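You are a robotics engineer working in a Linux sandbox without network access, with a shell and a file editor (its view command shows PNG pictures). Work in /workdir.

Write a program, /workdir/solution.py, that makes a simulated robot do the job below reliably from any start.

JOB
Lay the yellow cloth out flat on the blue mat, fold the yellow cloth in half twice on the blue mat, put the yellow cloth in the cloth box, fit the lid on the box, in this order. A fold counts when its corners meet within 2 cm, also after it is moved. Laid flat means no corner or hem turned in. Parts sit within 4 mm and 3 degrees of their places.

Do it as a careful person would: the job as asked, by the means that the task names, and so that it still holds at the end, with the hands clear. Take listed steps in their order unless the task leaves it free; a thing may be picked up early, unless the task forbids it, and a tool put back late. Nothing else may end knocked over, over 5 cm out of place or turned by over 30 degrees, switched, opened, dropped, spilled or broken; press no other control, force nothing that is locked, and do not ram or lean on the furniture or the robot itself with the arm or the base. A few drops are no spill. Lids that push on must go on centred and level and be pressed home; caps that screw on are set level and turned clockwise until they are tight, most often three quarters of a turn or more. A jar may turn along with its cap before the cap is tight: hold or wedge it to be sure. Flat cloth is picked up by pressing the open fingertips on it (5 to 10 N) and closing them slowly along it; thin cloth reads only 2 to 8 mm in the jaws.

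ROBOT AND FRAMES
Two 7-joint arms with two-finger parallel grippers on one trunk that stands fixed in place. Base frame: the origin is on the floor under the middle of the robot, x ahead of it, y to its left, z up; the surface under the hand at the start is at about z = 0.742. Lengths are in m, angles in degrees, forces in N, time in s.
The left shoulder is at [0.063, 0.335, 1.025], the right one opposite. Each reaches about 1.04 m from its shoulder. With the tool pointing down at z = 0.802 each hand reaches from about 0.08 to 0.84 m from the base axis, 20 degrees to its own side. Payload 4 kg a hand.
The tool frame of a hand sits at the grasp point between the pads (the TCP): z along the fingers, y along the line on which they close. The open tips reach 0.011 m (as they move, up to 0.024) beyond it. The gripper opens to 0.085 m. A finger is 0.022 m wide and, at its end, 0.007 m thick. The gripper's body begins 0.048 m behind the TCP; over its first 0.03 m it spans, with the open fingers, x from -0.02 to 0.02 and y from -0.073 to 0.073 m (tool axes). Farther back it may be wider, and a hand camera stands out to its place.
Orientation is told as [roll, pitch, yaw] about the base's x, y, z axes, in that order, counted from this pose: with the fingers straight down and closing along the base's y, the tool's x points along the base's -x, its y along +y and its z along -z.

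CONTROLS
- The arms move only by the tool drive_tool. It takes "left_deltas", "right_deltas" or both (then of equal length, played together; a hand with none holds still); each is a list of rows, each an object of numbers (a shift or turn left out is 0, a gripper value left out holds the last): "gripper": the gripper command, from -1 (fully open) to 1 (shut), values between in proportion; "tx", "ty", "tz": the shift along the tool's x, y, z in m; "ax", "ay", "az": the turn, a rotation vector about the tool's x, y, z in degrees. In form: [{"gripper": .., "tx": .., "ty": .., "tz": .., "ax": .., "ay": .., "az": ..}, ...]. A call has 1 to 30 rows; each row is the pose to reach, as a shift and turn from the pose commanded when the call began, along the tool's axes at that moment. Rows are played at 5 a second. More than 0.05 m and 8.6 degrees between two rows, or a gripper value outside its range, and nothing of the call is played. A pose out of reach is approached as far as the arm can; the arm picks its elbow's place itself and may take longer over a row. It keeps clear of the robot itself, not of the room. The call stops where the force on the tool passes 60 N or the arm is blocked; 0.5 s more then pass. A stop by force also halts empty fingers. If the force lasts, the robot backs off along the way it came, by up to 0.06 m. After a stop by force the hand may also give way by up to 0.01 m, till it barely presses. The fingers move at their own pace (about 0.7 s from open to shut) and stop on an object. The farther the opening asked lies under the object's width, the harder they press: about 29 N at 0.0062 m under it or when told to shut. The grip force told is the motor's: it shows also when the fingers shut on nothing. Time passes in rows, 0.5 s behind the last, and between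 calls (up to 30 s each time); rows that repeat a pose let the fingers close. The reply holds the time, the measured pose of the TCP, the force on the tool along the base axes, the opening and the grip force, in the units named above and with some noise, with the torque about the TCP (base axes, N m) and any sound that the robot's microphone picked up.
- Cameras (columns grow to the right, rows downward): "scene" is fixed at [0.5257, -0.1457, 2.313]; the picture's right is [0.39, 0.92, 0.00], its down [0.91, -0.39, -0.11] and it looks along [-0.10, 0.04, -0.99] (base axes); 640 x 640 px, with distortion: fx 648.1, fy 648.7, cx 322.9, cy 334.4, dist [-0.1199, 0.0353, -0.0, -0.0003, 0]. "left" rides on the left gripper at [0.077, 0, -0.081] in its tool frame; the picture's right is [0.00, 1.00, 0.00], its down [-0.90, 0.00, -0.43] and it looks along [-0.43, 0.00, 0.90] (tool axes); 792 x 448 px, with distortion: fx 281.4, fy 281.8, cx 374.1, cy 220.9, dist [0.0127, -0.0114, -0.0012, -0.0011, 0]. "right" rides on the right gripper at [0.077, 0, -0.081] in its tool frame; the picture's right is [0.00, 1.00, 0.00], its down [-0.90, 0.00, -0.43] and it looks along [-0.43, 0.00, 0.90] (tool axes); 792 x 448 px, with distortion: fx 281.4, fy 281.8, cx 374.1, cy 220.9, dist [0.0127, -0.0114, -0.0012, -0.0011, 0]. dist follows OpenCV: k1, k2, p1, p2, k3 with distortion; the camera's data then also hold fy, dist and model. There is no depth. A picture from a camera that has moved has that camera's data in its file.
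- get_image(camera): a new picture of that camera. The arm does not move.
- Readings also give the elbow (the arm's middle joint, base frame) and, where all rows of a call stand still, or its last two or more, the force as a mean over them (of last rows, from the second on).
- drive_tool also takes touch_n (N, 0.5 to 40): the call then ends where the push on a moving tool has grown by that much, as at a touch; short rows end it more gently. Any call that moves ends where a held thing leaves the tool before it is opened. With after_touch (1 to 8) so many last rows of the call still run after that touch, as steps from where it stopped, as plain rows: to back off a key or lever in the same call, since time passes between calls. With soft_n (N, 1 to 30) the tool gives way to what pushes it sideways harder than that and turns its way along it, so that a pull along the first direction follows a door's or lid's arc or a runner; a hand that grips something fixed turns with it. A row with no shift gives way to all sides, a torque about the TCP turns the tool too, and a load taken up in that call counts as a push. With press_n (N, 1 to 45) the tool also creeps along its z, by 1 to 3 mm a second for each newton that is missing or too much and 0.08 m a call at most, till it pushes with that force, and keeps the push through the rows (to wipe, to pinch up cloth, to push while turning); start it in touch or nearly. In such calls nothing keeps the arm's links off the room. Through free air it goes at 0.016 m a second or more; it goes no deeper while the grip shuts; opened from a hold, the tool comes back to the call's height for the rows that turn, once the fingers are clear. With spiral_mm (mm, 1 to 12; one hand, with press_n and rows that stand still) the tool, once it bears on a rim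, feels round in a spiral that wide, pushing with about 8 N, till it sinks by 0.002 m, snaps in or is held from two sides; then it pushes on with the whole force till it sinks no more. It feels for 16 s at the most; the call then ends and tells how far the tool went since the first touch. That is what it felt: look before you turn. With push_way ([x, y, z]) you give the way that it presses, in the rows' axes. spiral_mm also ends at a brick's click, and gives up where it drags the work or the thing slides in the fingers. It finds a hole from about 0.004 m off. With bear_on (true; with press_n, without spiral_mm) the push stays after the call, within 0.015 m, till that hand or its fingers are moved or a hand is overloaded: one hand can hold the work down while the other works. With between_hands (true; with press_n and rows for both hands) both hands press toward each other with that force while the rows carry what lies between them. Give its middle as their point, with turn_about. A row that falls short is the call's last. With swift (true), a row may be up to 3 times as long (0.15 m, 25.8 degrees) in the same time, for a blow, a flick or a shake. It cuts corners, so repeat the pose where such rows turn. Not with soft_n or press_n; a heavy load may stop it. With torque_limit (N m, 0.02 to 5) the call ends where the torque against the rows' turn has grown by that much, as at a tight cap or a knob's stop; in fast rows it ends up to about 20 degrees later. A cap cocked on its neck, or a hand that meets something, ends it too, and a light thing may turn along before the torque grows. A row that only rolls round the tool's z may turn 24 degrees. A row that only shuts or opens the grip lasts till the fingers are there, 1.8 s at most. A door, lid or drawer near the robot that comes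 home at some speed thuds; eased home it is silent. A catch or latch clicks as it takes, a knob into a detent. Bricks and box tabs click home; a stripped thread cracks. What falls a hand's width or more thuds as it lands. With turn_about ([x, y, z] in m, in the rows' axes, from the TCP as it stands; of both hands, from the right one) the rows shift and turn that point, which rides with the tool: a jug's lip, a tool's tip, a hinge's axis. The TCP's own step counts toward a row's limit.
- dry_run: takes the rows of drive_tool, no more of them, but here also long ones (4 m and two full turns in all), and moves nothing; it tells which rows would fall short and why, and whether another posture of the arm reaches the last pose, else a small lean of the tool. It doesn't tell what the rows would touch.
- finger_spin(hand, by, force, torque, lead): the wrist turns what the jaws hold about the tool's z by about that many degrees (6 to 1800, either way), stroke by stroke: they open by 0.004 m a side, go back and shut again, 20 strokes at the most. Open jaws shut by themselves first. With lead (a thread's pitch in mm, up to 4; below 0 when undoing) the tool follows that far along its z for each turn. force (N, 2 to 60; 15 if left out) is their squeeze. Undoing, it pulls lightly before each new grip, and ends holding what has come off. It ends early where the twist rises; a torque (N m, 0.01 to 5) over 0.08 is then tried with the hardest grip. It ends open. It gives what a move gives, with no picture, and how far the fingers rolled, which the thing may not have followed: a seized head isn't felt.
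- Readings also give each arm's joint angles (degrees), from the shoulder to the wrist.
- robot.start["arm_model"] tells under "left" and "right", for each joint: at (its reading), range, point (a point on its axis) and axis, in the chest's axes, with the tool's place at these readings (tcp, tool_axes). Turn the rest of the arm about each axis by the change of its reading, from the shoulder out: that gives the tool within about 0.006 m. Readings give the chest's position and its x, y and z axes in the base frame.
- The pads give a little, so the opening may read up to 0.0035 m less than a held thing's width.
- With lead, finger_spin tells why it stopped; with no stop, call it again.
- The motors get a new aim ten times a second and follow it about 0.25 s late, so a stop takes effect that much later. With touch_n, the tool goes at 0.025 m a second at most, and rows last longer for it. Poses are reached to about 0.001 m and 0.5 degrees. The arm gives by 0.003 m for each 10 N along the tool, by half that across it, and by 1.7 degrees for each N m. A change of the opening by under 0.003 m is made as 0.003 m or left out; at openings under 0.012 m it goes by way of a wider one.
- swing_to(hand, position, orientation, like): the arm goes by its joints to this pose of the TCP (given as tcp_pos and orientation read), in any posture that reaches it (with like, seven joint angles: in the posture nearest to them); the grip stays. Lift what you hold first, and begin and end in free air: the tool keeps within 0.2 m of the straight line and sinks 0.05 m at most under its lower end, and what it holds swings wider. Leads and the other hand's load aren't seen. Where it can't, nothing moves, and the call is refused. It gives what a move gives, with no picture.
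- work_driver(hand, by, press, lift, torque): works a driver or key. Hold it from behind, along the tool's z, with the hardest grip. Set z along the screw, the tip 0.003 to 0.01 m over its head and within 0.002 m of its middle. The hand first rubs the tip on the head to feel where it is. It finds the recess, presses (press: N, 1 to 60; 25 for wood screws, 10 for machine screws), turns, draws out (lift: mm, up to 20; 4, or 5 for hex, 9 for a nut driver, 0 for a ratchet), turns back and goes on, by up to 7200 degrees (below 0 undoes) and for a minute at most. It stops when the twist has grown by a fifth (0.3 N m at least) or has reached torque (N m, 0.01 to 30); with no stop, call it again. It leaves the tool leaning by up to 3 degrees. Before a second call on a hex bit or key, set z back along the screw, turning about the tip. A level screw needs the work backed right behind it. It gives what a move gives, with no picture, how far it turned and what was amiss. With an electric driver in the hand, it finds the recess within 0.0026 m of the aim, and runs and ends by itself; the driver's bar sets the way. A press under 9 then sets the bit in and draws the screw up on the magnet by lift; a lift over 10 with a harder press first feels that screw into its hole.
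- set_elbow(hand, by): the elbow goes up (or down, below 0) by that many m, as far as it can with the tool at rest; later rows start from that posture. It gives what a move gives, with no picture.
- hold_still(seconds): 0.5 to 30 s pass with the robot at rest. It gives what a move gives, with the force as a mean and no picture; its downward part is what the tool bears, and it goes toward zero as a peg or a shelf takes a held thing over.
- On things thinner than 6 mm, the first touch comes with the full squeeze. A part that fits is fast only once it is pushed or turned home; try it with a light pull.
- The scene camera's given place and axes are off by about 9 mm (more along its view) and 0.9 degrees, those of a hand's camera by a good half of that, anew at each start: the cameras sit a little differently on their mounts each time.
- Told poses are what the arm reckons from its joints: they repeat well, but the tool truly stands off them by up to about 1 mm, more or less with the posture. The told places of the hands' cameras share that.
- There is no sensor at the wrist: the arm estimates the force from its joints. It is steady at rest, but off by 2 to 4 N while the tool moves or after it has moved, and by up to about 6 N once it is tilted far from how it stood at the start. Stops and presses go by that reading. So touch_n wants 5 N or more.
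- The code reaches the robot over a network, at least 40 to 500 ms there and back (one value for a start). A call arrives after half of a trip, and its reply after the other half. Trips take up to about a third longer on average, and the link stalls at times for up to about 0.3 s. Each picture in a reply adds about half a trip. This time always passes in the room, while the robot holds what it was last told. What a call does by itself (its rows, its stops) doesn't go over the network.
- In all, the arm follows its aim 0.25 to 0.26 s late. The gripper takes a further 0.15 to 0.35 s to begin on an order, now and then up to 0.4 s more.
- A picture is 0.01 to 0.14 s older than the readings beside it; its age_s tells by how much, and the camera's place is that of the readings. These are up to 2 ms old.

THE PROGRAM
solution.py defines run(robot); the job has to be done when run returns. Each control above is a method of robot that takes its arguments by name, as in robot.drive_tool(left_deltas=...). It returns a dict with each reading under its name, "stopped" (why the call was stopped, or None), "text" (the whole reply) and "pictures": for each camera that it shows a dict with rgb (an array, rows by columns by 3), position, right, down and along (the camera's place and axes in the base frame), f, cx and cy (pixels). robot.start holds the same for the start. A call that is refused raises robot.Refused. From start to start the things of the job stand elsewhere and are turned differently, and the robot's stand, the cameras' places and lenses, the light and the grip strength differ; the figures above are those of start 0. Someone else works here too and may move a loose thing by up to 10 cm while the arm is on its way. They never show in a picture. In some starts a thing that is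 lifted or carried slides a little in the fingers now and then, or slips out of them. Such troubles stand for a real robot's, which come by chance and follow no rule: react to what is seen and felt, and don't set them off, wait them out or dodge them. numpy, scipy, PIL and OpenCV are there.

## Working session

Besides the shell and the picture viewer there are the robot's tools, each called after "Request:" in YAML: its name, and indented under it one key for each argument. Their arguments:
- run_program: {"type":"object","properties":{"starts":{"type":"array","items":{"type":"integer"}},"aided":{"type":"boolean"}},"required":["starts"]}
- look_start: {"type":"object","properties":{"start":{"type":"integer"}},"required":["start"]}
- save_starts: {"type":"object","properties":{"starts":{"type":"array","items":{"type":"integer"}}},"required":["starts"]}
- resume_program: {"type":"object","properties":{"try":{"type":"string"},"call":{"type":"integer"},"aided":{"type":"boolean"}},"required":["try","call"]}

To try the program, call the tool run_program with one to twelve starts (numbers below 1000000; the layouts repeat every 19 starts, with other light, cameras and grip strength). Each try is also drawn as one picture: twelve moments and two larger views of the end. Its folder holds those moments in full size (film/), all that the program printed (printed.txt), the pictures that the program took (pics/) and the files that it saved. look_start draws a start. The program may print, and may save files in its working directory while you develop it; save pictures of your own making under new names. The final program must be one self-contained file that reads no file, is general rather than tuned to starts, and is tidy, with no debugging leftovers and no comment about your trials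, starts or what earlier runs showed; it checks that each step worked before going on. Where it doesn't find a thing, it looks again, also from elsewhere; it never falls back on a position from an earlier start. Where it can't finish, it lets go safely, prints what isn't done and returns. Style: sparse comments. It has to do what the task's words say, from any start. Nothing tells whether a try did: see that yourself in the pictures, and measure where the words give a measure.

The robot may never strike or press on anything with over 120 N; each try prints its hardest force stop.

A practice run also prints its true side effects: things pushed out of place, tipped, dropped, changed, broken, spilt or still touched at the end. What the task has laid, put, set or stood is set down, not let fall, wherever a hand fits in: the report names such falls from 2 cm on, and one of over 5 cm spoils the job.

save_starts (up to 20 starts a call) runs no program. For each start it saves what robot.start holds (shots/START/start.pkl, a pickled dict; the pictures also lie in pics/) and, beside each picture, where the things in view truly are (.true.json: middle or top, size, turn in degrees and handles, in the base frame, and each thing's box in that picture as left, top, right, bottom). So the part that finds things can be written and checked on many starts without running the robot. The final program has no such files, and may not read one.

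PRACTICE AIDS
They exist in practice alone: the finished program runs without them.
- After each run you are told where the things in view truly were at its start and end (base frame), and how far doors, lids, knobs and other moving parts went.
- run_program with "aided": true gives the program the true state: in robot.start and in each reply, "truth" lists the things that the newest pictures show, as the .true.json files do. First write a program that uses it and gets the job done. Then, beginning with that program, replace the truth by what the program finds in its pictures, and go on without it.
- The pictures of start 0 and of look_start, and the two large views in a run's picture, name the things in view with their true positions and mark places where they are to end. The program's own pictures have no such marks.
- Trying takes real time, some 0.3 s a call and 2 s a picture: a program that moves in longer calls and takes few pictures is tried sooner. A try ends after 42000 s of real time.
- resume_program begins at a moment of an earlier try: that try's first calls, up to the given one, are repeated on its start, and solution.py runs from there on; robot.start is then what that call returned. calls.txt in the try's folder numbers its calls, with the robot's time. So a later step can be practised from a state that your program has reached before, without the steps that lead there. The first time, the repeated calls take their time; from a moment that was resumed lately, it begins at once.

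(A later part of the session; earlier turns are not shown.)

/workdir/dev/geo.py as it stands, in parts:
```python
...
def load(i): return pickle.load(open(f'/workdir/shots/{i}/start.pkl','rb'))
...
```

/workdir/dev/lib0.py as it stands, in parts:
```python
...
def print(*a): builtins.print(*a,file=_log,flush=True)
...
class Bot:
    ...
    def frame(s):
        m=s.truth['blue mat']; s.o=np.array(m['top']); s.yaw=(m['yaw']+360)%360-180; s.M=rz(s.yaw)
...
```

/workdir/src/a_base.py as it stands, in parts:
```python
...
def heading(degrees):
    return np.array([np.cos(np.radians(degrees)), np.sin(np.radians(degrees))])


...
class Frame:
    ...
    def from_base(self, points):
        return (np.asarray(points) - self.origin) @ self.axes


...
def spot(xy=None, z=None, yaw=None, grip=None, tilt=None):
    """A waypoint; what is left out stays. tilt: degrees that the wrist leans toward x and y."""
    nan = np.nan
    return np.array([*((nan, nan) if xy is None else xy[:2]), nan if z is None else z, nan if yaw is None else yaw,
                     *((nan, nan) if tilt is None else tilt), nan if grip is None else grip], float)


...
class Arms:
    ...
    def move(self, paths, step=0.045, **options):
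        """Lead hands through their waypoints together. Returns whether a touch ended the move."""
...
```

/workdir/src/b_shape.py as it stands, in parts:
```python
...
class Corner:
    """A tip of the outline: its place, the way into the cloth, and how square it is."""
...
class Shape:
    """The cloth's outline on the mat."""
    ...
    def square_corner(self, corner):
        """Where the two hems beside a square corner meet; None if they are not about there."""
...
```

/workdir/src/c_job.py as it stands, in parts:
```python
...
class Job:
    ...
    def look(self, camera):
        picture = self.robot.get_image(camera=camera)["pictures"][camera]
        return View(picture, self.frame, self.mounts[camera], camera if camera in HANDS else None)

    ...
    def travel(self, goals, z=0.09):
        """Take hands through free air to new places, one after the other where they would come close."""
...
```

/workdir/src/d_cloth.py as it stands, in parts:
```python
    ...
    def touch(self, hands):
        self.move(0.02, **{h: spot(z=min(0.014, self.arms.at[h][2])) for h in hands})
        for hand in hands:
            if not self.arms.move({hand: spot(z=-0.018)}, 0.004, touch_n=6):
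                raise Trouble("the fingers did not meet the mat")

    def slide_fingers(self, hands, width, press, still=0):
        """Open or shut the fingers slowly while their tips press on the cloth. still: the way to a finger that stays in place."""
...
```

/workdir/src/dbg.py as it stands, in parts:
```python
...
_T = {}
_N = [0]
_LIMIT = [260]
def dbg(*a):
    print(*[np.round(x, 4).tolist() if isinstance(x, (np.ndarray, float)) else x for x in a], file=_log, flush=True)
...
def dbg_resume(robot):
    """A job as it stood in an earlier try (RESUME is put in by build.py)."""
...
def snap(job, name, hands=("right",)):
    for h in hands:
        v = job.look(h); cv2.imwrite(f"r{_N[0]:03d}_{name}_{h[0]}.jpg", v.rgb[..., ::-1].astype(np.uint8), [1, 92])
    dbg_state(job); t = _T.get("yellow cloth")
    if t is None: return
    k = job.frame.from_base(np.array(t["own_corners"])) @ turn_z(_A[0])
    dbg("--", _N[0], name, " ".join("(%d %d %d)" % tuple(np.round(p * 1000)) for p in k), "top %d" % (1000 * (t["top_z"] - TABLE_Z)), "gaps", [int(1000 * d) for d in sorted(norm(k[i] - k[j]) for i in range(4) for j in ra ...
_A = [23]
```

```bash
cd /workdir && cat src/e_spread.py
```

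```text
    # ------------------------------------------------------------ laying the cloth flat

    def lay(self):
        """Lift the cloth, draw it taut and drag it down over the mat till the held hem is past the table's edge."""
        self.move_pair([{h: self.rise(h, 0.1) for h in HANDS}, self.pair(0.06, 0.37, np.clip(self.gap() - 0.01, 0.17, 0.27))])
        self.move_pair([self.pair(0.06, 0.37, 0.42)], 0.004, touch_n=5)
        gap = self.gap() - 0.005
        dbg("gap", gap, self.held)  #DBG
        path = ((0.14, 0.35), (0.14, 0.35), (0.14, 0.32), (0.12, 0.28), (-0.02, 0.15), (-0.15, 0.06), (TABLE_EDGE - 0.055, 0.025))
        self.move_pair([self.pair(x, z, gap) for x, z in path], 0.025)

    @staticmethod
    def side_tips(shape, held):
        """Places on the sides of the drawn-out cloth, first those that stick out most."""
        distance = norm(shape.outline - held)
        aside = across(unit(shape.outline[np.argmax(distance)] - held))
        flank = sorted(shape.outline[abs(distance - 0.26) < 0.03], key=lambda xy: xy @ aside)
        tips = [c for c in shape.corners() if 0.19 < norm(c.xy - held) < 0.35] + [shape.hem_near(xy) for xy in flank[:1] + flank[-1:]]
        return sorted(tips, key=lambda c: -abs((c.xy - held) @ aside) - 0.15 * c.score)

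    def neighbours(self, shape, held):
        """Square corners that lie a hem's length from the held one."""
        return [] if self.far_corners(shape) else [c for c in shape.corners() if c.score > SQUARE and 0.24 < norm(c.xy - held) < 0.36]

    def open_out(self, shape):
        """Draw the cloth out by one corner; lay it from that corner and a tip, then from the corner that this lays bare."""
        options = [(c, self.plan_hold("left", c)) for c in shape.corners()]
        options = [option for option in options if option[1]]
        if not options:
            return self.fetch(shape)
        corner, hold = max(options, key=lambda option: option[0].score + 2 * norm(option[0].xy - shape.centre))
        self.park("right")
        self.pinch({"left": corner}, {"left": hold})
        self.trail("left")
        for candidates in (self.side_tips, self.neighbours):
            self.move(left=spot(tilt=(0, 22)))
            left = self.arms.at["left"]
            for corner in candidates(self.survey_with("right"), left[:2]):
                hold = self.plan_hold("right", corner, left[:2])
                if hold and self.arms.clearance({"left": left, "right": self.over(corner, hold)}) > 0:
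                    dbg("pick", corner.xy, corner.score, hold)  #DBG
                    break
            else:
                break
            self.pinch({"right": corner}, {"right": hold})
            self.lay()
            if candidates == self.side_tips:
                self.unhand(["right"])
        self.unhand(list(self.held))

    def fetch(self, shape):
        """Pinch the cloth where it is easiest to reach, also in the box, and bring it to the middle of the mat."""
        room = np.minimum(cv2.distanceTransform(shape.mask.astype(np.uint8), cv2.DIST_L2, 3) * shape.grid.cell, 0.035)
        ease = np.minimum(room, abs(self.box.distance(shape.grid.xy)) - 0.015) - 0.02 * norm(shape.grid.xy - [-0.08, self.middle])
        xy = shape.grid.xy[np.unravel_index(np.argmax(ease), ease.shape)]
        hand = "left" if xy[1] > self.middle else "right"
        self.park(OTHER[hand])
        self.travel({hand: spot(xy, 0.1, self.easy_yaw(hand, xy, 60), 0.05, (0, 0))}, 0.1)
        self.arms.move({hand: spot(z=-0.018)}, 0.004, touch_n=6)
        self.held[hand] = self.arms.at[hand][3]
        self.slide_fingers([hand], 0, 0.003)
        self.move(0.03, **{hand: spot(z=0.36)})
        self.trail(hand)
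        self.unhand([hand])

    def edge_to_lift(self, shape):
        """The best two neighbouring corners and their holds, by hand; None if no two show."""
        options = []
        for left, right in permutations([c for c in shape.corners() if c.score > (0.6 if shape.cover > 0.85 else SQUARE)], 2):
            along = unit(left.xy - right.xy)
            inner = across(along) * np.sign((shape.centre - left.xy) @ across(along))
            if (0.29 < norm(left.xy - right.xy) < 0.37 and along[1] > -0.3
                    and left.inward @ unit(inner - along) > 0.88 and right.inward @ unit(inner + along) > 0.88):
                corners = {"left": left, "right": right}
                holds = {h: self.plan_hold(h, corners[h], corners[OTHER[h]].xy) for h in HANDS}
                if all(holds.values()) and self.arms.clearance({h: self.over(corners[h], holds[h]) for h in HANDS}) > 0.005:
                    options.append((min(left.score, right.score) - sum(hold.cost for hold in holds.values()) / 2000, corners, holds))
        return max(options, key=lambda option: option[0])[1:] if options else None

    @staticmethod
    def far_corners(shape):
        """The two far corners by hand, if the cloth lies in its full width and hangs over the table's edge."""
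        slab = shape.rectangle()
        if shape.overhangs() and slab.size[0] > 0.22 and 0.32 < slab.size[1] < 0.39 and shape.cover * CLOTH ** 2 > 0.9 * slab.size.prod():
            ways = {h: heading(slab.yaw + 45 * SIDE[h]) for h in HANDS}
            return {h: Corner(shape.outline[np.argmax(shape.outline @ way)], -way, 0.0) for h, way in ways.items()}
        return None

    @staticmethod
    def slack_diagonal(shape):
        """Where four square corners show, the two that lie across the shorter diagonal, by hand; else None."""
        corners = sorted([c for c in shape.corners()[:4] if c.score > 0.72], key=lambda c: bearing(c.xy - shape.centre))
        if len(corners) < 4 or shape.cover < 0.8:
            return None
        ends = min((corners[::2], corners[1::2]), key=lambda ends: norm(ends[0].xy - ends[1].xy))
        if 0.012 < CLOTH * 2 ** 0.5 - norm(ends[0].xy - ends[1].xy) < 0.09:
            return dict(zip(HANDS, sorted(ends, key=lambda c: -c.xy[1])))
        return None

    def drag(self, corners, shifts):
        """Press the shut fingertips on two corners and move them through these shifts."""
        places = {h: c.xy + 0.026 * c.inward for h, c in corners.items()}
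        self.travel({h: spot(xy, 0.06, self.easy_yaw(h, xy, 10), 0, (0, 0)) for h, xy in places.items()})
        self.touch(HANDS)
        self.move(0.01, **{h: [spot(z=self.arms.at[h][2] - 0.0012)] + [spot(xy + shift) for shift in shifts[h]] + [spot()] for h, xy in places.items()})
        self.move(0.02, **{h: spot(z=0.06) for h in HANDS})

    def stretch(self, corners):
        span = corners["left"].xy - corners["right"].xy
        self.drag(corners, {h: [SIDE[h] * unit(span) * (CLOTH * 2 ** 0.5 - norm(span)) / 2] for h in HANDS})

    def draw_in(self, corners):
        """Draw the far hem taut and on, till the whole cloth is on the mat."""
        span = corners["left"].xy - corners["right"].xy
        width = min(norm(span) + 0.025, CLOTH + 0.002)
        self.drag(corners, {h: [SIDE[h] * unit(span) * (width - norm(span)) / 2, [FAR_HEM, self.middle + SIDE[h] * width / 2] - c.xy]
                            for h, c in corners.items()})

    def spread(self, shape):
        """Work on the cloth till it lies flat."""
        lays = stretches = 0
        for _ in range(24):
            far, diagonal = self.far_corners(shape), self.slack_diagonal(shape)
            try:
                if self.box.distance(shape.centre) < 0.03:
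                    self.fetch(shape)
                elif far and stretches < 2:
                    dbg("STEP draw")  #DBG
                    stretches += 1
                    self.draw_in(far)
                elif diagonal and stretches < 3:
                    dbg("STEP stretch")  #DBG
                    stretches += 1
                    self.stretch(diagonal)
                elif lays < (4 if shape.cover > 0.85 else 2) and (edge := self.edge_to_lift(shape)):
                    dbg("STEP edge", "%.0f" % bearing(edge[0]["left"].xy + edge[0]["right"].xy - 2 * shape.centre)); dbg(edge[1])  #DBG
                    lays, stretches = lays + 1, 0
                    self.pinch(*edge)
                    self.lay()
                    self.unhand(HANDS)
                else:
                    dbg("STEP open")  #DBG
                    lays = stretches = 0
                    self.open_out(shape)
            except Trouble as trouble:
                dbg("TROUBLE", trouble)  #DBG
                self.let_go()
            shape = self.survey()
            if shape.folded(0):
                return shape
        raise Trouble("the cloth does not lie flat")
```

```bash
cd /workdir && cat src/f_fold.py src/g_lid.py src/z_run.py src/dbg.py; cat build.py
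```

```text
    # ------------------------------------------------------------ folding

    def edge_under(self, hand, xy, out, length=CLOTH):
        """The middle of a straight edge, as it is seen from close by."""
        shape, axes = Shape([self.look(hand)]), np.array([out, across(out)])
        local = (shape.outline - xy) @ axes.T
        beside = local[abs(local[:, 0] + 0.035) < 0.025, 1]
        parts = local[(abs(local) < [0.025, 0.04]).all(1), 0], beside[abs(beside - length / 2) < 0.025], beside[abs(beside + length / 2) < 0.025]
        dbg_map("edge", self, shape.views, [xy], [shape.outline]); dbg("edge", hand, [round(float(np.median(p)), 4) if len(p) else None for p in parts])  #DBG
        if min(map(len, parts)) < 6:
            raise Trouble("the cloth is no longer where it was seen")
        hem, one_end, other_end = map(np.median, parts)
        return xy + np.array([hem + shape.grid.cell / 2, (one_end + other_end) / 2]) @ axes

    def ends_beside(self, hand, inward):
        """How far the cloth reaches on either side of the fingers."""
        view, xy = self.look(hand), self.arms.at[hand][:2]
        line = np.arange(0.12, 0.2, 0.001)[:, None] * across(inward)
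        strips = [xy + np.linspace(0, 0.016, 5)[:, None, None] * inward + side * line for side in (1, -1)]
        return [0.12 + 0.001 * np.median(is_yellow(view.sample(at_height(strip, 0.003))[0]).sum(1)) for strip in strips]

    def pinch_ridge(self):
        """Pinch up a ridge that runs from one hand to the other through the middle of all layers."""
        empty = HANDS
        for press in (0.0022, 0.0026, 0.003):
            empty = self.pinch_here(empty, press)
            if not empty:
                break
            self.move(**{h: [spot(z=0.035), spot(grip=PINCH)] for h in empty})
        else:
            raise Trouble("the cloth could not be pinched")
        snap(self, "pinch")  #DBG
        for hand in HANDS:
            one, other = self.ends_beside(hand, unit(self.arms.at[OTHER[hand]][:2] - self.arms.at[hand][:2]))
            dbg("ENDS", hand, one, other)  #DBG
            if abs(one - other) > 0.02 or one + other > CLOTH - 0.008:
                self.release(PINCH + 0.015)
                raise Trouble("the cloth has not come along evenly")

    def fold(self, centre, way):
        """Lift the ridge till both halves hang from it, and lay them down together along way."""
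        start = dict(self.arms.at)
        span = start["left"][:2] - start["right"][:2]
        turn = wrap(bearing(across(way)) - bearing(span), 360)

        def at(ahead, z, grip=None):
            return {h: spot(centre + ahead * way + SIDE[h] * (norm(span) / 2 + 0.001) * across(way), z, s[3] + turn, grip,
                            turn_z(turn)[:2, :2] @ s[4:6]) for h, s in start.items()}

        self.move_pair([{h: spot(z=0.185) for h in HANDS}, at(-0.16, 0.185)], 0.02)
        snap(self, "hang")  #DBG
        self.move_pair([at(*point) for point in ((-0.16, 0.17), (-0.12, 0.148), (-0.03, 0.08), (0.02, 0.03), (0.065, 0.011))], 0.015)
        self.held = {}
        ends = [at(0.077, 0.012, 0.03), at(0.092, 0.012, 0.06), at(0.115, 0.012), at(0.115, 0.07)]
        self.move(0.01, **{h: [end[h] for end in ends] for h in HANDS})

    def fold_once(self, slab):
        """Halve the cloth and leave it askew, so that the arms pass each other at the second fold."""
        outs = {h: heading(slab.yaw + 90 * SIDE[h]) for h in HANDS}
        edges = {h: slab.centre + out * slab.size[1] / 2 for h, out in outs.items()}
        self.travel({h: spot(edges[h] - FROM_HEM * outs[h], 0.09, slab.yaw + 90 * SIDE[h], PINCH, (0, 0)) for h in HANDS})
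        self.move(**{h: spot(self.edge_under(h, edges[h], outs[h]) - FROM_HEM * outs[h], 0.04) for h in HANDS})
        self.pinch_ridge()
        centre = np.array([max(-0.04, self.frame.from_base([0.43, 0, 0])[0]), self.middle + 0.01])
        askew = np.clip(self.bearing_from_shoulder("left", centre + [0.02, 0.14]) + 40, 10, 35)
        _A[0] = askew  #DBG
        self.fold(centre, heading(askew))

    def bare_lower_layer(self, hem, out):
        """Push the upper layer back from the open edge. Returns the middle of the lower layer's hem."""
        for _ in range(2):
            self.move(right=spot(hem - 0.013 * out, 0.03))
            self.touch(["right"])
            self.move(0.004, right=[spot(z=self.arms.at["right"][2] - 0.0008), spot(), spot(hem - 0.026 * out), spot(), spot(z=0.01)])
            self.move(right=spot(z=0.08))
            before, hem = hem, self.edge_under("right", hem, out)
            if (before - hem) @ out < 0.004:
                break
        return hem

    def fold_again(self, slab):
        """Fold across the first crease. At the open edge the fingers bear on the lower layer, which brings the upper one along."""
        out = heading(slab.yaw)
        crease, hem = (slab.centre + side * out * slab.size[0] / 2 for side in (1, -1))
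        self.travel({"left": spot(crease - FROM_HEM * out, 0.08, slab.yaw + 180, PINCH, 4 * out),
                     "right": spot(hem + 0.013 * out, 0.08, slab.yaw, PINCH, (0, 0))})
        crease = self.edge_under("left", crease, out)
        hem = self.bare_lower_layer(self.edge_under("right", hem, -out), -out)
        self.move(0.025, left=spot(crease - FROM_HEM * out, 0.025), right=spot(hem + 0.0127 * out, 0.016, tilt=-14 * out))
        snap(self, "bare")  #DBG
        self.pinch_ridge()
        self.fold(slab.centre - 0.05 * across(out), -across(out))

    def stow(self, slab):
        """Gather all layers at the second crease and lay the cloth in the box."""
        body = heading(slab.yaw + 90)
        edge = slab.centre - body * slab.size[1] / 2
        self.park("left")
        self.measure_box()
        self.travel({"right": spot(edge + 0.03 * body, 0.09, slab.yaw - 180, 0.065, (0, 0))})
        seen = Shape([self.look("right")]).hem_near(edge)
        if norm(seen.xy - edge) > 0.008:
            raise Trouble("the cloth is no longer where it was seen")
        self.move(0.03, right=spot(seen.xy + 0.0275 * body, 0.05, tilt=-1.5 * body))
        self.pinch_here(["right"], 0.004, body, thickest=0.02)
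        snap(self, "gather")  #DBG
        if self.arms.width("right") < 0.003:
            self.release(0.07, body)
            raise Trouble("the fingers did not gather all layers")
        box, body = self.box, heading(self.box.yaw + 90)
        self.move(0.02, right=[spot(z=0.18), spot(box.centre + 0.105 * body, yaw=box.yaw - 180, tilt=-1.5 * body)])
        self.check_holds()
        self.move(0.015, right=[spot(box.centre + way * body, z) for way, z in ((0.105, 0.13), (0.075, 0.11), (0.01, 0.055), (-0.03, 0.02))])
        self.check_holds()
        self.release(0.07, body)
        self.move(0.02, right=[spot(box.centre - 0.053 * body, grip=0), spot(z=0.035)])
        self.move(0.008, right=[spot(box.centre - 0.06 * body, 0.012), spot(z=0.03)])
        _A[0] = 0  #DBG

    def cloth_in_box(self):
        """Whether the cloth lies in the box, still folded."""
        self.measure_box()
        try:
            shape = Shape([self.look("right")], 0.007)
        except Trouble:
            return False
        dbg_shape(self, shape, "boxed"); snap(self, "boxed")  #DBG
        slab = shape.rectangle()
        return self.box.distance(shape.outline).max() < 0 and abs(slab.size - CLOTH / 2).max() < 0.018 and shape.misfit(slab) < 0.025

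    # ------------------------------------------------------------ box and lid

    def look_down(self, hand, xy):
        self.travel({hand: self.viewpoint(hand, xy, 0.27)}, 0.11)
        return self.look(hand)

    def measure_box(self):
        for aside in ((0, 0), (0.05, 0.05), (-0.03, -0.06)):
            view = self.look_down("right", self.box.centre + aside)
            box = locate_box([view], self.lid)
            if box and fit_slabs([(box, [view], whiteness, 0.15)])[0] > 0.6:
                self.box = box
                dbg("measure box", box.centre, box.yaw, box.size); dbg_truth(self.frame, "cloth box")  #DBG
                return
        raise Trouble("the box is not in sight")

    def find_knob(self, hand):
        """Look for the lid's knob from above; it may be on the mat or on the box."""
        for xy in (self.lid.centre, np.array([-0.05, 0.3 * SIDE[hand]]), np.array([-0.05, self.middle])):
            knob = locate_knob(self.look_down(hand, xy))
            if knob is not None:
                self.lid.centre = knob
                dbg("find knob", knob); dbg_truth(self.frame, "box lid"); dbg_state(self)  #DBG
                return
        raise Trouble("the lid is not in sight")

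    def knob_under(self, hand, top):
        """Where the knob is, seen from just above it."""
        grid = Grid(self.lid.centre - 0.07, self.lid.centre + 0.07, 0.001)
        view = self.look(hand)
        green = np.nan_to_num(grid.share([view], is_green, top)).astype(np.float32)
        fits = cv2.filter2D(green, -1, disc(16), borderType=cv2.BORDER_CONSTANT)
        if fits.max() < 0.8:
            raise Trouble("the lid is no longer where it was seen")
        places = grid.xy[fits > fits.max() - 0.03]
        return places[np.argmax(norm(places - view.pose()[0][:2]))]

    def take_lid(self, hand):
        """Grip the knob and lift the lid a little."""
        arms, xy = self.arms, self.lid.centre
        toward = self.bearing_from_shoulder(hand, xy)
        yaws = [toward + SIDE[hand] * turn for turn in (75, 180)]
        stances = [(yaw, tilt) for yaw, tilt in ((yaw, arms.level_tilt(hand, xy, yaw)) for yaw in yaws) if tilt is not None]
        if not stances:
            raise Trouble("the lid is out of reach")
        yaw, tilt = min(stances, key=lambda stance: round(norm(stance[1]) / 8))
        top = KNOB_HEIGHT
        if self.box.distance(xy) < 0.7 * LID:
            self.travel({hand: spot(xy, 0.1, yaw, 0, tilt)}, 0.11)
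            arms.move({hand: spot(z=top - 0.005)}, 0.005, touch_n=5)
            top = max(top, arms.tip(hand)[2])
        self.travel({hand: spot(xy, top + 0.05, yaw, OPEN, tilt)}, 0.11)
        for height in (0.02, 0.005):
            self.move(**{hand: spot(xy, top + height)})
            before, xy = xy, self.knob_under(hand, top)
            dbg("knob", xy, top)  #DBG
        if norm(xy - before) > 0.006:
            raise Trouble("the lid is no longer where it was seen")
        if arms.move({hand: [spot(xy), spot(z=top - KNOB_HEIGHT + KNOB_GRIP)]}, 0.005, touch_n=8):
            raise Trouble("the fingers met the knob")
        self.move(**{hand: spot(grip=0)})
        self.move(0.01, **{hand: spot(z=arms.at[hand][2] + 0.012)})
        self.check_knob(hand)

    def check_knob(self, hand):
        self.lid.centre = self.arms.at[hand][:2].copy()
        if not 0.027 < self.arms.width(hand) < 0.036:
            raise Trouble("the knob is not in the fingers")

    def lid_waypoint(self, hand, xy, yaw):
        """Where the hand has to go so that the lid, as it now sits in the fingers, has this place and yaw."""
        view, at = self.look(hand), self.arms.at[hand]
        z = at[2] - KNOB_GRIP + LID_HEIGHT
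        grid = Grid(at[:2] - 0.25, at[:2] + 0.25, 0.004)
        lid = Slab(*best_rectangle(grid, grid.share([view], is_pale, z), (LID, LID), range(-45, 45, 2), norm(grid.xy - at[:2]) < 0.005)[:2], LID, z, z)
        quality = fit_slabs([(lid, [view], whiteness, 0.15)])[0]
        dbg("held", lid.centre, lid.yaw, lid.size[0], quality); dbg_truth(self.frame, "box lid")  #DBG
        turn = wrap(yaw - lid.yaw, 90)
        return spot(xy, yaw=at[3] + turn, tilt=turn_z(turn)[:2, :2] @ at[4:6])

    def open_hand(self, hand, width=OPEN):
        """Open the hand; if it holds the lid, lower that first till it rests."""
        arms = self.arms
        if arms.at[hand][6] == 0 and arms.width(hand) > 0.02:
            arms.move({hand: spot(z=KNOB_GRIP - 0.004)}, 0.004, touch_n=6)
        self.move(**{hand: spot(grip=max(width, arms.at[hand][6]))})

    def carry_lid(self, xy):
        """Bring the lid to xy on the mat, square to the box."""
        for _ in range(5):
            hand = "left" if max(xy[1], self.lid.centre[1]) > self.middle + 0.1 else "right"
            try:
                self.park(OTHER[hand])
                self.take_lid(hand)
                self.move(0.025, **{hand: self.lid_waypoint(hand, xy, self.box.yaw)})
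                self.check_knob(hand)
            except Trouble as trouble:
                dbg("TROUBLE", trouble)  #DBG
                pass
            self.open_hand(hand)
            self.find_knob(hand)
            if norm(self.lid.centre - xy) < 0.025:
                return
        raise Trouble("the lid could not be moved")

    def seat_lid(self):
        """Set the held lid into the box's mouth and press it home."""
        arms, box = self.arms, self.box
        home = KNOB_GRIP + BOX_HEIGHT - LID_PLUG
        self.move(0.02, right=self.lid_waypoint("right", box.centre + unit(self.lid.centre - box.centre) * 0.33, box.yaw))
        self.move(0.02, right=[spot(z=home + 0.02), spot(box.centre)])
        for twist in (0, 0, 1, -1):
            self.check_knob("right")
            self.move(0.005, right=self.lid_waypoint("right", box.centre, box.yaw + twist))
            arms.move({"right": spot(z=home - 0.008)}, 0.003, touch_n=6)
            if arms.tip("right")[2] > home + 0.0028:
                arms.feel_round("right")
            dbg("seat", arms.tip("right"), home)  #DBG
            if arms.tip("right")[2] < home + 0.0028:
                arms.move({"right": spot(z=home - 0.012)}, 0.002, touch_n=15)
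                return
            self.move(0.005, right=spot(z=home + 0.018))
        self.move(0.005, right=self.lid_waypoint("right", box.centre, box.yaw))

    def lid_sits(self):
        """Press on two opposite corners of the lid and feel whether both are down on the rim."""
        heights = []
        for corner in self.box.corners()[::2]:
            xy = self.box.centre + 0.75 * (corner - self.box.centre)
            self.travel({"right": spot(xy, 0.1, self.easy_yaw("right", xy), 0, (0, 0))}, 0.1)
            self.move(right=spot(z=0.068))
            self.arms.move({"right": spot(z=0.035)}, 0.002, touch_n=6)
            heights.append(self.arms.tip("right")[2] - (BOX_HEIGHT + LID_HEIGHT - LID_PLUG))
        dbg("heights", np.array(heights))  #DBG
        return max(map(abs, heights)) < 0.003

    def fit_lid(self):
        for _ in range(3):
            self.carry_lid(np.array([-0.07, self.middle]))
            try:
                self.park("left")
                self.measure_box()
                self.take_lid("right")
                self.seat_lid()
            except Trouble as trouble:
                dbg("TROUBLE", trouble)  #DBG
                pass
            self.open_hand("right")
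            self.find_knob("right")
            if norm(self.lid.centre - self.box.centre) < 0.025 and self.lid_sits():
                return
        raise Trouble("the lid does not sit on the box")

    # ------------------------------------------------------------ all steps in order

    def pack_cloth(self):
        """Go on from whatever state the cloth is seen in, till it lies folded in the box."""
        folds = 0
        for _ in range(16):
            shape = self.survey()
            folds = next((n for n in (folds, folds - 1) if n > 0 and shape.folded(n)), 0)
            if not shape.folded(folds):
                self.done = 0
                shape = self.spread(shape)
            self.done = folds + 1
            dbg("STEP", STEPS[self.done])  #DBG
            try:
                (self.fold_once, self.fold_again, self.stow)[folds](shape.folded(folds))
            except Trouble as trouble:
                dbg("TROUBLE", trouble)  #DBG
                self.let_go()
            if folds == 2 and self.cloth_in_box():
                self.done = 4
                return
            folds = min(folds + 1, 2)
        raise Trouble("the cloth does not stay folded")

    def work(self):
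        self.get_ready()
        self.carry_lid(LID_PARK)
        self.pack_cloth()
        self.fit_lid()
        self.done = 5

    def withdraw(self):
        for step in (self.let_go, lambda: self.park("left"), lambda: self.park("right")):
            with suppress(Trouble, self.robot.Refused):
                step()


def run(robot):
    robot = DbgRobot(robot)  #DBG
    job = Job(robot)
    try:
        job.work()
    except (Trouble, robot.Refused) as trouble:
        print(f"Not done: {', '.join(STEPS[job.done:])} ({trouble}).")
    except Exception:  #DBG
        dbg(_tb.format_exc()); print(_tb.format_exc()[-60:]); return  #DBG
    job.withdraw()
    job.look("right"); dbg("END", job.done); dbg_truth(job.frame, "box lid"); dbg_truth(job.frame, "cloth box")  #DBG

import time as _time, json as _json, traceback as _tb
_log = open("log.txt", "w")
_T = {}
_N = [0]
_LIMIT = [260]
def dbg(*a):
    print(*[np.round(x, 4).tolist() if isinstance(x, (np.ndarray, float)) else x for x in a], file=_log, flush=True)
def dbg_note(reply):
    for t in reply.get("truth") or []:
        _T[t["name"] + (" top" if "top" in t and t["name"] != "blue mat" else "")] = t
def dbg_move(arms, track, options):
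    r = arms.reply
    for h in track:
        dbg(f"    #{_N[0]} t={r['clock']:.1f} {h[0]}", arms.tip(h), "err %.4f" % norm(arms.measured(h)[0] - arms.aim[h][0]), "yaw %.0f" % arms.at[h][3],
            "F", np.round(arms.force(h), 1), "w", r[h + "_grip_width"], r[h + "_grasp_force"], "q", np.round(r[h + "_joint angles"]).astype(int).tolist(), (r["stopped"] or "")[:110])
    extra = [l for l in r["text"].split("\n") if "sound" in l or "reach" in l or "heard" in l]
    if extra: dbg("    !!", extra)
def dbg_truth(frame, what="yellow cloth"):
    t = _T.get(what)
    if t is None: return None
    if what == "yellow cloth":
        k = frame.from_base(np.array(t["own_corners"]))
        dbg("  TRUE cloth", np.round(k, 3), "open", t["lies_open"], "top %.3f" % (t["top_z"] - TABLE_Z), "gaps", [int(1000 * d) for d in sorted(norm(k[i] - k[j]) for i in range(4) for j in range(i)) if d < 0.12]); return k
    c = frame.from_base(np.array(t.get("centre", t.get("top"))))
    dbg("  TRUE", what, c, "yaw %.1f" % wrap(t["yaw"] - bearing(frame.axes[:, 0]), 90), "tilt", t.get("tilt")); return c
class DbgRobot:
    def __init__(self, robot):
        self._r, self.start, self.Refused = robot, robot.start, robot.Refused
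        dbg_note(robot.start)
    def __getattr__(self, name):
        def call(**kw):
            _N[0] += 1
            if _N[0] > _LIMIT[0]: raise RuntimeError("call limit")
            rep = getattr(self._r, name)(**kw); dbg_note(rep); return rep
        return call
def dbg_map(name, job, views, marks=(), lines=(), low=(-0.3, -0.3), high=(0.26, 0.36)):
    if name == "boxed": low, high = (-0.3, -0.68), (0.26, -0.02)
    g = Grid(low, high, 0.001); ims = []
    for v in views:
        rgb, clear = v.sample(at_height(g.xy, 0)); im = np.ascontiguousarray((rgb * np.where(clear, 1, 0.5)[..., None])[..., ::-1].astype(np.uint8))
        px = lambda p: tuple(int(round(x)) for x in ((np.asarray(p)[:2] - g.low) / g.cell)[::-1])
        for l in lines: cv2.polylines(im, [np.array([px(p) for p in l])], True, (0, 0, 255), 1)
        for i, m in enumerate(marks): cv2.circle(im, px(m), 5, (0, 0, 255) if i == 0 else (255, 0, 255), 1)
        ims.append(im)
    cv2.imwrite(f"m{_N[0]:03d}_{name}.jpg", np.hstack(ims), [1, 92])
_S = {}
def dbg_state(job):
    sl = lambda x: [x.centre.tolist(), x.yaw]
    _S[_N[0]] = dict(origin=job.frame.origin.tolist(), axes=job.frame.axes.tolist(), mounts={k: v.tolist() for k, v in job.mounts.items()},
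                     lid=sl(job.lid), box=sl(job.box), held={h: float(x) for h, x in job.held.items()})
    _json.dump(_S, open("state.json", "w"))
def dbg_resume(robot):
    """A job as it stood in an earlier try (RESUME is put in by build.py)."""
    robot = DbgRobot(robot); _N[0] = RESUME["call"]
    start = dict(robot.start)
    if "left_tcp_pos" not in start: start = dict(robot._r.hold_still(seconds=0.5)); _N[0] += 1
    start["arm_model"] = RESUME["arm_model"]; robot.start = start
    job = Job(robot)
    job.frame.origin, job.frame.axes = np.array(RESUME["origin"]), np.array(RESUME["axes"])
    for k, v in RESUME["mounts"].items(): job.mounts[k][:] = v
    job.lid = Slab(*RESUME.get("lid", [LID_PARK, 0]), LID, LID_HEIGHT, LID_HEIGHT)
    job.box = Slab(*RESUME.get("box", [[-0.046, -0.344], 0]), BOX, 0.002, BOX_HEIGHT)
    job.held = dict(RESUME.get("held", {}))
    for h in HANDS:
        job.arms.at[h][3] = 130 * SIDE[h]
        if job.arms.width(h) < 0.01: job.arms.at[h][6] = 0
    job.arms.adopt()
    return job
def dbg_shape(job, shape, name, marks=None):
    cs = shape.corners(); dbg_state(job)
    r = shape.rectangle()
    dbg(f"[{_N[0]}]", name, "cover %.3f" % shape.cover, "rect %.3fx%.3f yaw %.0f misfit %.3f" % (*r.size, r.yaw, shape.misfit(r)), "corners", [(np.round(c.xy, 3).tolist(), round(bearing(c.inward)), round(c.score, 2)) for c in cs])
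    dbg_truth(job.frame)
    dbg_map(name, job, shape.views, marks if marks is not None else [c.xy for c in cs], [shape.outline])
def snap(job, name, hands=("right",)):
    for h in hands:
        v = job.look(h); cv2.imwrite(f"r{_N[0]:03d}_{name}_{h[0]}.jpg", v.rgb[..., ::-1].astype(np.uint8), [1, 92])
    dbg_state(job); t = _T.get("yellow cloth")
    if t is None: return
    k = job.frame.from_base(np.array(t["own_corners"])) @ turn_z(_A[0])
    dbg("--", _N[0], name, " ".join("(%d %d %d)" % tuple(np.round(p * 1000)) for p in k), "top %d" % (1000 * (t["top_z"] - TABLE_Z)), "gaps", [int(1000 * d) for d in sorted(norm(k[i] - k[j]) for i in range(4) for j in range(i)) if d < 0.12])
_A = [23]
import sys, re, glob, json, pickle
final = '--final' in sys.argv
mains = [a for a in sys.argv[1:] if not a.startswith('--')]
parts = sorted(glob.glob('/workdir/src/[a-z]_*.py'))
parts += mains
text = ''.join(open(p).read() for p in parts)
if final:
    text = ''.join(l for l in text.splitlines(True) if '#DBG' not in l)
else:
    extra = open('/workdir/src/dbg.py').read()
    for a in sys.argv:
        if a.startswith('--resume='):
            run, call = a[9:].split(':'); call = int(call)
            st = json.load(open(f'/workdir/runs/{run}/state.json'))
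            if 'origin' not in st: st = st[str(max([int(k) for k in st if int(k) <= call + 2] or [min(map(int, st))]))]
            am = pickle.load(open('/workdir/shots/%d/start.pkl' % (int(run.split('start')[1]) % 19), 'rb'))['arm_model']
            st.update(call=call, arm_model={h: {'point': [list(map(float, p)) for p in am[h]['point']]} for h in ('left', 'right')})
            extra += 'RESUME = ' + repr(st) + '\n'
    text = text.replace('\nclass Trouble(', extra + '\nclass Trouble(', 1)
compile(text, 'solution.py', 'exec')
open('/workdir/solution.py', 'w').write(text)
print(len(text.splitlines()), 'lines')
```

```bash
cd /workdir && for s in 0 2 5 8; do echo == $s; grep -A1 -E "^\[[0-9]+\] survey " runs/035_start$s/log.txt | grep -v "^--" | cut -c1-200 | sed 's/corners.*//' | paste - - | cut -c1-260 | head -8; done; cat dev/corner.py; cat dev/x14.py
```

```text
== 0
[38] survey cover 0.236 rect 0.235x0.165 yaw 8 misfit 0.058 	  TRUE cloth [[-0.03, -0.057, 0.001], [-0.107, -0.11, 0.008], [-0.016, -0.154, 0.001], [0.12, 0.019, 0.001]] open 0.25 top 0.069 gaps [94, 97, 101]
[95] survey cover 0.132 rect 0.140x0.239 yaw 0 misfit 0.116 	  TRUE cloth [[-0.279, -0.113, -0.027], [-0.09, 0.022, 0.001], [-0.27, 0.015, -0.002], [-0.221, 0.196, 0.001]] open 0.34 top 0.032 gaps []
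[148] survey cover 0.230 rect 0.197x0.212 yaw 20 misfit 0.082 	  TRUE cloth [[-0.199, 0.152, 0.001], [-0.286, 0.206, -0.04], [-0.276, -0.115, -0.018], [-0.054, -0.01, 0.007]] open 0.41 top 0.038 gaps [110]
[197] survey cover 0.603 rect 0.228x0.344 yaw 0 misfit 0.013 	  TRUE cloth [[-0.028, 0.22, 0.001], [-0.041, -0.117, 0.001], [-0.268, -0.102, -0.006], [-0.296, 0.213, 0.002]] open 0.77 top 0.022 gaps []
[206] survey cover 0.986 rect 0.358x0.354 yaw 0 misfit 0.012 	  TRUE cloth [[0.135, 0.212, 0.001], [0.124, -0.129, 0.001], [-0.219, -0.132, 0.007], [-0.22, 0.21, 0.001]] open 0.98 top 0.007 gaps []
[225] survey cover 0.504 rect 0.181x0.357 yaw 11 misfit 0.008 	  TRUE cloth [[-0.142, 0.212, 0.001], [-0.072, -0.125, 0.004], [-0.088, -0.136, 0.008], [-0.149, 0.208, 0.001]] open 0.5 top 0.015 gaps [8, 20]
== 2
[38] survey cover 0.252 rect 0.222x0.169 yaw 35 misfit 0.045 	  TRUE cloth [[-0.091, -0.039, 0.001], [-0.142, -0.121, 0.007], [-0.025, -0.112, 0.001], [-0.004, 0.083, 0.001]] open 0.26 top 0.061 gaps [96, 97, 117]
[56] survey cover 0.260 rect 0.222x0.185 yaw 44 misfit 0.052 	  TRUE cloth [[-0.091, -0.039, 0.001], [-0.142, -0.121, 0.007], [-0.018, -0.112, 0.001], [-0.028, 0.098, 0.001]] open 0.27 top 0.060 gaps [96, 103]
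[92] survey cover 0.604 rect 0.237x0.351 yaw 5 misfit 0.031 	  TRUE cloth [[-0.045, 0.237, 0.001], [-0.022, -0.101, 0.001], [-0.294, -0.112, -0.097], [-0.29, 0.161, -0.132]] open 0.64 top 0.015 gaps []
[101] survey cover 0.992 rect 0.358x0.355 yaw 2 misfit 0.013 	  TRUE cloth [[0.138, 0.219, 0.001], [0.134, -0.123, 0.001], [-0.207, -0.141, 0.001], [-0.217, 0.206, 0.008]] open 0.98 top 0.012 gaps []
[120] survey cover 0.504 rect 0.180x0.358 yaw 22 misfit 0.010 	  TRUE cloth [[-0.185, 0.189, 0.001], [-0.048, -0.129, 0.006], [-0.062, -0.142, 0.011], [-0.19, 0.181, 0.009]] open 0.5 top 0.015 gaps [12, 20]
[153] survey cover 0.295 rect 0.207x0.205 yaw 18 misfit 0.033 	  TRUE cloth [[-0.087, 0.121, 0.001], [-0.035, 0.097, 0.009], [-0.123, 0.061, 0.001], [-0.128, 0.064, 0.008]] open 0.29 top 0.027 gaps [9, 57, 69, 70, 95, 99]
== 5
[38] survey cover 0.309 rect 0.238x0.200 yaw 25 misfit 0.064 	  TRUE cloth [[0.013, -0.027, 0.001], [-0.039, -0.114, 0.012], [0.06, -0.142, 0.001], [0.146, 0.078, 0.001]] open 0.33 top 0.062 gaps [101, 103]
[87] survey cover 0.618 rect 0.238x0.348 yaw 5 misfit 0.024 	  TRUE cloth [[-0.048, 0.251, 0.001], [-0.008, -0.099, 0.006], [-0.259, -0.125, -0.115], [-0.261, 0.201, -0.148]] open 0.65 top 0.006 gaps []
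[96] survey cover 1.001 rect 0.358x0.355 yaw -1 misfit 0.005 	  TRUE cloth [[0.137, 0.217, 0.001], [0.132, -0.139, 0.004], [-0.226, -0.128, 0.005], [-0.218, 0.223, 0.003]] open 1.0 top 0.005 gaps []
[115] survey cover 0.514 rect 0.182x0.359 yaw 25 misfit 0.005 	  TRUE cloth [[-0.193, 0.177, 0.001], [-0.048, -0.149, 0.001], [-0.05, -0.149, 0.006], [-0.195, 0.174, 0.003]] open 0.51 top 0.012 gaps [3, 5]
[148] survey cover 0.254 rect 0.180x0.182 yaw 26 misfit 0.013 	  TRUE cloth [[-0.136, 0.053, 0.003], [-0.128, 0.053, 0.001], [-0.127, 0.039, 0.001], [-0.133, 0.051, 0.005]] open 0.26 top 0.021 gaps [4, 7, 8, 14, 14, 17]
[175] survey cover 0.235 rect 0.179x0.178 yaw 26 misfit 0.024 	  TRUE cloth [[-0.136, 0.052, 0.003], [-0.129, 0.052, 0.001], [-0.127, 0.038, 0.001], [-0.13, 0.044, 0.005]] open 0.24 top 0.042 gaps [7, 8, 8, 10, 14, 17]
== 8
[38] survey cover 0.248 rect 0.240x0.175 yaw 27 misfit 0.051 	  TRUE cloth [[-0.095, 0.001, 0.0], [-0.16, -0.08, 0.003], [-0.087, -0.108, 0.001], [0.042, 0.075, 0.001]] open 0.26 top 0.067 gaps [77, 104, 109]
[79] survey cover 0.330 rect 0.166x0.351 yaw 6 misfit 0.066 	  TRUE cloth [[-0.011, -0.013, 0.001], [-0.03, -0.163, 0.007], [-0.048, 0.088, 0.013], [-0.053, 0.171, 0.007]] open 0.34 top 0.041 gaps [83, 108]
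[117] survey cover 0.386 rect 0.150x0.352 yaw 1 misfit 0.030 	  TRUE cloth [[-0.096, -0.123, 0.001], [-0.215, -0.113, 0.009], [-0.195, 0.224, 0.001], [-0.138, 0.225, 0.017]] open 0.57 top 0.026 gaps [59, 119]
[135] survey cover 0.657 rect 0.236x0.356 yaw 0 misfit 0.026 	  TRUE cloth [[-0.27, -0.134, -0.015], [-0.032, -0.105, 0.031], [-0.014, 0.227, 0.001], [-0.283, 0.211, 0.014]] open 0.85 top 0.031 gaps []
[144] survey cover 0.999 rect 0.357x0.356 yaw 3 misfit 0.009 	  TRUE cloth [[-0.207, -0.159, 0.002], [0.136, -0.132, 0.028], [0.134, 0.213, 0.001], [-0.217, 0.193, 0.001]] open 1.0 top 0.028 gaps []
[163] survey cover 0.515 rect 0.184x0.360 yaw 20 misfit 0.010 	  TRUE cloth [[-0.047, -0.148, 0.002], [-0.046, -0.143, 0.001], [-0.16, 0.195, 0.004], [-0.162, 0.188, 0.003]] open 0.51 top 0.015 gaps [5, 7]
[198] survey cover 0.257 rect 0.186x0.181 yaw 17 misfit 0.012 	  TRUE cloth [[-0.093, 0.077, 0.001], [-0.099, 0.072, 0.004], [-0.11, 0.068, 0.006], [-0.104, 0.055, 0.003]] open 0.26 top 0.020 gaps [8, 11, 15, 17, 20, 25]
# corner.py RUN start:index[:from:to] ... : crops round one true corner at every survey
import sys,glob,re,cv2,numpy as np,os
R=int(os.environ.get('R',45)); S=int(os.environ.get('S',150)); rows=[]
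for a in sys.argv[1:]:
    if ':' not in a: run=a; continue
    s,k,lo,hi=(list(map(int,a.split(':')))+[0,9999][len(a.split(':'))-2:])
    L=open(f'/workdir/runs/{run}_start{s}/log.txt').read().split('\n'); T=[]
    for i,l in enumerate(L):
        m=re.match(r'\[(\d+)\] (survey1?) cover',l)
        if not m or not lo<=int(m[1])<=hi or 'TRUE' not in L[i+1]: continue
        x,y,z=eval(re.search(r'\[\[.*\]\]',L[i+1])[0])[k]
        im=cv2.imread(f'/workdir/runs/{run}_start{s}/m{int(m[1]):03d}_{m[2]}.jpg'); v=0 if y>0.04 else 1
        im=np.pad(im[:,660*v:660*v+660],((R+50,R+50),(R+50,R+50),(0,0))); r,q=int((x+0.3)*1000)+R+50,int((y+0.3)*1000)+R+50
        t=cv2.resize(im[r-R:r+R,q-R:q+R],(S,S),interpolation=cv2.INTER_CUBIC); cv2.circle(t,(S//2,S//2),2,(0,0,0),-1)
        cv2.putText(t,f'{run}:{s}:{m[1]} z{int(z*1000)}',(2,11),0,0.36,(255,255,255),1); T.append(t)
    rows+=T[:int(os.environ.get('N',12))]
n=1800//S; rows+=[rows[0]*0]*(-len(rows)%n)
cv2.imwrite('/tmp/a.png',np.vstack([np.hstack(rows[i:i+n]) for i in range(0,len(rows),n)]))

def run(robot):
    job = dbg_resume(robot); arms = job.arms; _LIMIT[0] = _N[0] + 150; _A[0] = 0
    try:
        job.look("right")
        K = lambda: job.frame.from_base(np.array(_T["yellow cloth"]["own_corners"]))
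        c = K()[1, :2]
        inward = heading(135)
        job.travel({"right": spot(c, 0.06, -225, 0.085, (0, 0))})
        def side(name):
            job.move(right=[spot(z=0.04), spot(c + 0.025 * inward, 0.02, -225, 0.085, -32 * inward)])
            snap(job, name)
            job.move(right=spot(c, 0.04, None, None, (0, 0)))
        side("a")
        # pinch across the diagonal at the tent
        job.move(right=spot(c + 0.008 * inward, 0.02, -225, 0.03))
        job.touch(["right"]); job.slide_fingers(["right"], 0.004, 0.001)
        job.move(0.01, right=[spot(), spot(z=0.025), spot()]); snap(job, "b0")
        job.move(0.01, right=[spot(grip=0.04), spot(), spot()])
        side("b")
        c = K()[1, :2]
        # pinch further in and shake
        job.move(right=spot(c + 0.045 * inward, 0.02, -135, 0.041))
        job.pinch_here(["right"], 0.0025)
        job.move(0.02, right=spot(c + 0.07 * inward, 0.09)); snap(job, "c0")
        job.move(0.046, right=[spot(c + (0.07 + 0.02 * k) * inward, 0.09) for k in (1, -1, 1, -1, 0)]); snap(job, "c1")
        job.move(0.01, right=[spot(c + 0.02 * inward, 0.06), spot(c + 0.045 * inward, 0.012)])
        job.release(0.06)
        side("c")
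    except Exception:
        dbg(_tb.format_exc()); print(_tb.format_exc()[-60:])
```

```bash
cd /workdir && cat shots/0/pics/*scene.true.json | python3 -c "
import json,sys
d=json.load(sys.stdin)
for t in (d if isinstance(d,list) else d.get('things',d)):
    if 'cloth' in t['name'] : print(t)
"; ls runs/035_start2 | head -50; cat runs/035_start2/printed.txt | tail -20
```

```text
{'name': 'yellow cloth', 'centre': [0.453, -0.203, 0.761], 'corners': [[0.363, -0.248, 0.751], [0.542, -0.259, 0.743], [0.575, -0.105, 0.743], [0.36, -0.165, 0.743]], 'top_z': 0.811, 'own_corners': [[0.423, -0.176, 0.743], [0.344, -0.227, 0.75], [0.434, -0.273, 0.743], [0.575, -0.105, 0.743]], 'lies_open': 0.25, 'box': [268, 345, 360, 436]}
{'name': 'cloth box', 'top': [0.396, -0.464, 0.746], 'size': [0.244, 0.244], 'yaw': -92.0}
{'name': 'cloth box', 'centre': [0.396, -0.464, 0.764], 'size': [0.25, 0.25, 0.045], 'yaw': -92.0, 'tilt': 0, 'foot_top_z': [0.742, 0.787], 'box': [156, 340, 260, 473]}
calls.txt
film
film.png
log.txt
m038_survey.jpg
m041_close.jpg
m048_close.jpg
m056_survey.jpg
m059_close.jpg
m071_survey1.jpg
m073_close.jpg
m088_survey1.jpg
m092_survey.jpg
m101_survey.jpg
m103_edge.jpg
m104_edge.jpg
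m120_survey.jpg
m123_edge.jpg
m124_edge.jpg
m130_edge.jpg
m136_edge.jpg
m153_survey.jpg
m156_close.jpg
m168_survey1.jpg
m170_close.jpg
pics
printed.txt
r111_pinch_r.jpg
r115_hang_r.jpg
r138_bare_r.jpg
r144_pinch_r.jpg
r148_hang_r.jpg
solution.py
state.json
Not done: laying the cloth flat, the first fold, the second fold, putting the cloth in the box, fitting the lid (the cloth is not in sight).
```

```bash
cd /workdir && cat > dev/x15.py <<'EOF'

def run(robot):
    job = dbg_resume(robot); arms = job.arms; _LIMIT[0] = _N[0] + 150; _A[0] = 0
    try:
        job.look("right")
        K = lambda: job.frame.from_base(np.array(_T["yellow cloth"]["own_corners"]))
        c = K()[1, :2]
        inward = heading(137)
        job.travel({"right": spot(c, 0.06, -133, 0.085, (0, 0))})
        def top(name):
            job.move(right=[spot(z=0.045), spot(grip=0.085)])
            snap(job, name)
            sq = Shape([job.look("right")]).square_corner(Corner(K()[1, :2], inward, 1))
            d = None if sq is None else float((K()[1, :2] - sq.xy) @ inward)
            dbg("EAR", name, d)
            return d
        top("a")
        for n, (off, width) in enumerate(((0.003, 0.022), (0.003, 0.032), (0.014, 0.04))):
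            c = K()[1, :2]
            job.move(right=spot(c + off * inward, 0.02, -133, width))
            job.touch(["right"]); job.slide_fingers(["right"], 0, 0.002)
            job.move(0.01, right=[spot(), spot(z=0.012), spot()]); snap(job, f"p{n}")
            with suppress(Slipped):
                job.move(0.01, right=[spot(grip=0.04), spot(), spot()])
            top(f"q{n}")
            job.move(right=spot(c + 0.03 * inward, 0.02, None, 0))
            job.touch(["right"]); job.slide_fingers(["right"], 0.075, 0.0005, inward)
            d = top(f"s{n}")
            if d is not None and d < 0.008: break
    except Exception:
        dbg(_tb.format_exc()); print(_tb.format_exc()[-60:])
EOF
python3 build.py dev/x15.py --resume=035_start2:92; cat dev/snaps.py
```

```text
1491 lines
# snaps.py RUN [x0 x1 y0 y1 scale]: crops of all raw snaps
import sys,glob,cv2,numpy as np,os
x0,x1,y0,y1,k=map(float,sys.argv[2:7]) if len(sys.argv)>2 else (270,490,130,330,2)
T=[]
for f in sorted(glob.glob(f'/workdir/runs/{sys.argv[1]}/r*'+os.environ.get('PAT','')+'*.jpg')):
    t=cv2.resize(cv2.imread(f)[int(y0):int(y1),int(x0):int(x1)],None,fx=k,fy=k,interpolation=cv2.INTER_CUBIC if k>1 else cv2.INTER_AREA); cv2.putText(t,f.split('/')[-2].split('start')[1]+':'+os.path.basename(f)[1:-4],(2,11),0,0.4,(255,255,255),1); T.append(t)
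n=min(len(T),1900//T[0].shape[1]); T+=[T[0]*0]*(-len(T)%n)
cv2.imwrite('/tmp/a.png',np.vstack([np.hstack(T[i:i+n]) for i in range(0,len(T),n)]))
```

Request:
resume_program:
  try: "035_start2"
  call: 92
  aided: true

```text
start 2: the program ran to its end; ended at 219 s after 56 calls; force stops 0; side effects: none; picture: runs/038_start2/film.png
truly, at the start (base frame, m): yellow cloth middle [0.472, -0.063, 0.759], its own corners [[0.447, -0.051, 0.743], [0.395, -0.132, 0.749], [0.512, -0.124, 0.743], [0.536, 0.07, 0.743]], 26% lying open; blue mat top [0.538, -0.014, 0.742], turned 179.0 degrees; cloth box top [0.487, -0.358, 0.746], turned -91.0 degrees; box lid middle [0.523, 0.3, 0.761], turned -30.0 degrees; cloth box middle [0.487, -0.358, 0.764], turned -91.0 degrees
truly, at the end (base frame, m): yellow cloth middle [0.427, -0.06, 0.74], its own corners [[0.58, 0.132, 0.743], [0.584, -0.189, 0.743], [0.275, -0.244, 0.728], [0.254, 0.064, 0.705]], 88% lying open; blue mat top [0.538, -0.014, 0.742], turned 179.0 degrees; cloth box top [0.487, -0.358, 0.746], turned -91.0 degrees; box lid middle [0.465, 0.418, 0.761], turned -1.0 degrees; cloth box middle [0.487, -0.358, 0.764], turned -91.0 degrees; green gauge plug middle [0.994, -0.107, 0.749], turned -1.0 degrees
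```

```bash
cd /workdir && grep -E "^--|EAR|Trace|Error" runs/038_start2/log.txt | cut -c1-150; python3 dev/snaps.py 038_start2 250 510 110 330 1.4
```

```text
-- 96 a (-45 237 1) (-22 -101 1) (-294 -112 -97) (-290 161 -132) top 15 gaps []
EAR a 0.0224
-- 103 p0 (-45 237 1) (-25 -101 4) (-294 -113 -96) (-290 161 -132) top 16 gaps []
-- 106 q0 (-45 237 1) (-24 -103 1) (-294 -113 -96) (-290 161 -132) top 15 gaps []
EAR q0 0.023
-- 113 s0 (-31 218 1) (-4 -121 1) (-300 -124 -74) (-296 135 -114) top 15 gaps []
EAR s0 0.0218
-- 120 p1 (-23 209 1) (-7 -119 8) (-306 -119 -58) (-295 125 -105) top 24 gaps []
-- 123 q1 (-23 209 1) (-5 -124 1) (-305 -121 -59) (-295 126 -106) top 15 gaps []
EAR q1 0.0289
-- 130 s1 (1 182 1) (19 -147 2) (-290 -159 -35) (-290 102 -82) top 15 gaps []
EAR s1 0.0373
-- 137 p2 (10 174 1) (10 -134 7) (-295 -157 -13) (-295 91 -68) top 35 gaps []
-- 140 q2 (10 174 1) (12 -138 6) (-294 -156 -17) (-294 92 -68) top 23 gaps []
EAR q2 None
-- 147 s2 (40 145 1) (48 -175 1) (-260 -235 -14) (-285 73 -37) top 15 gaps []
EAR s2 None
```

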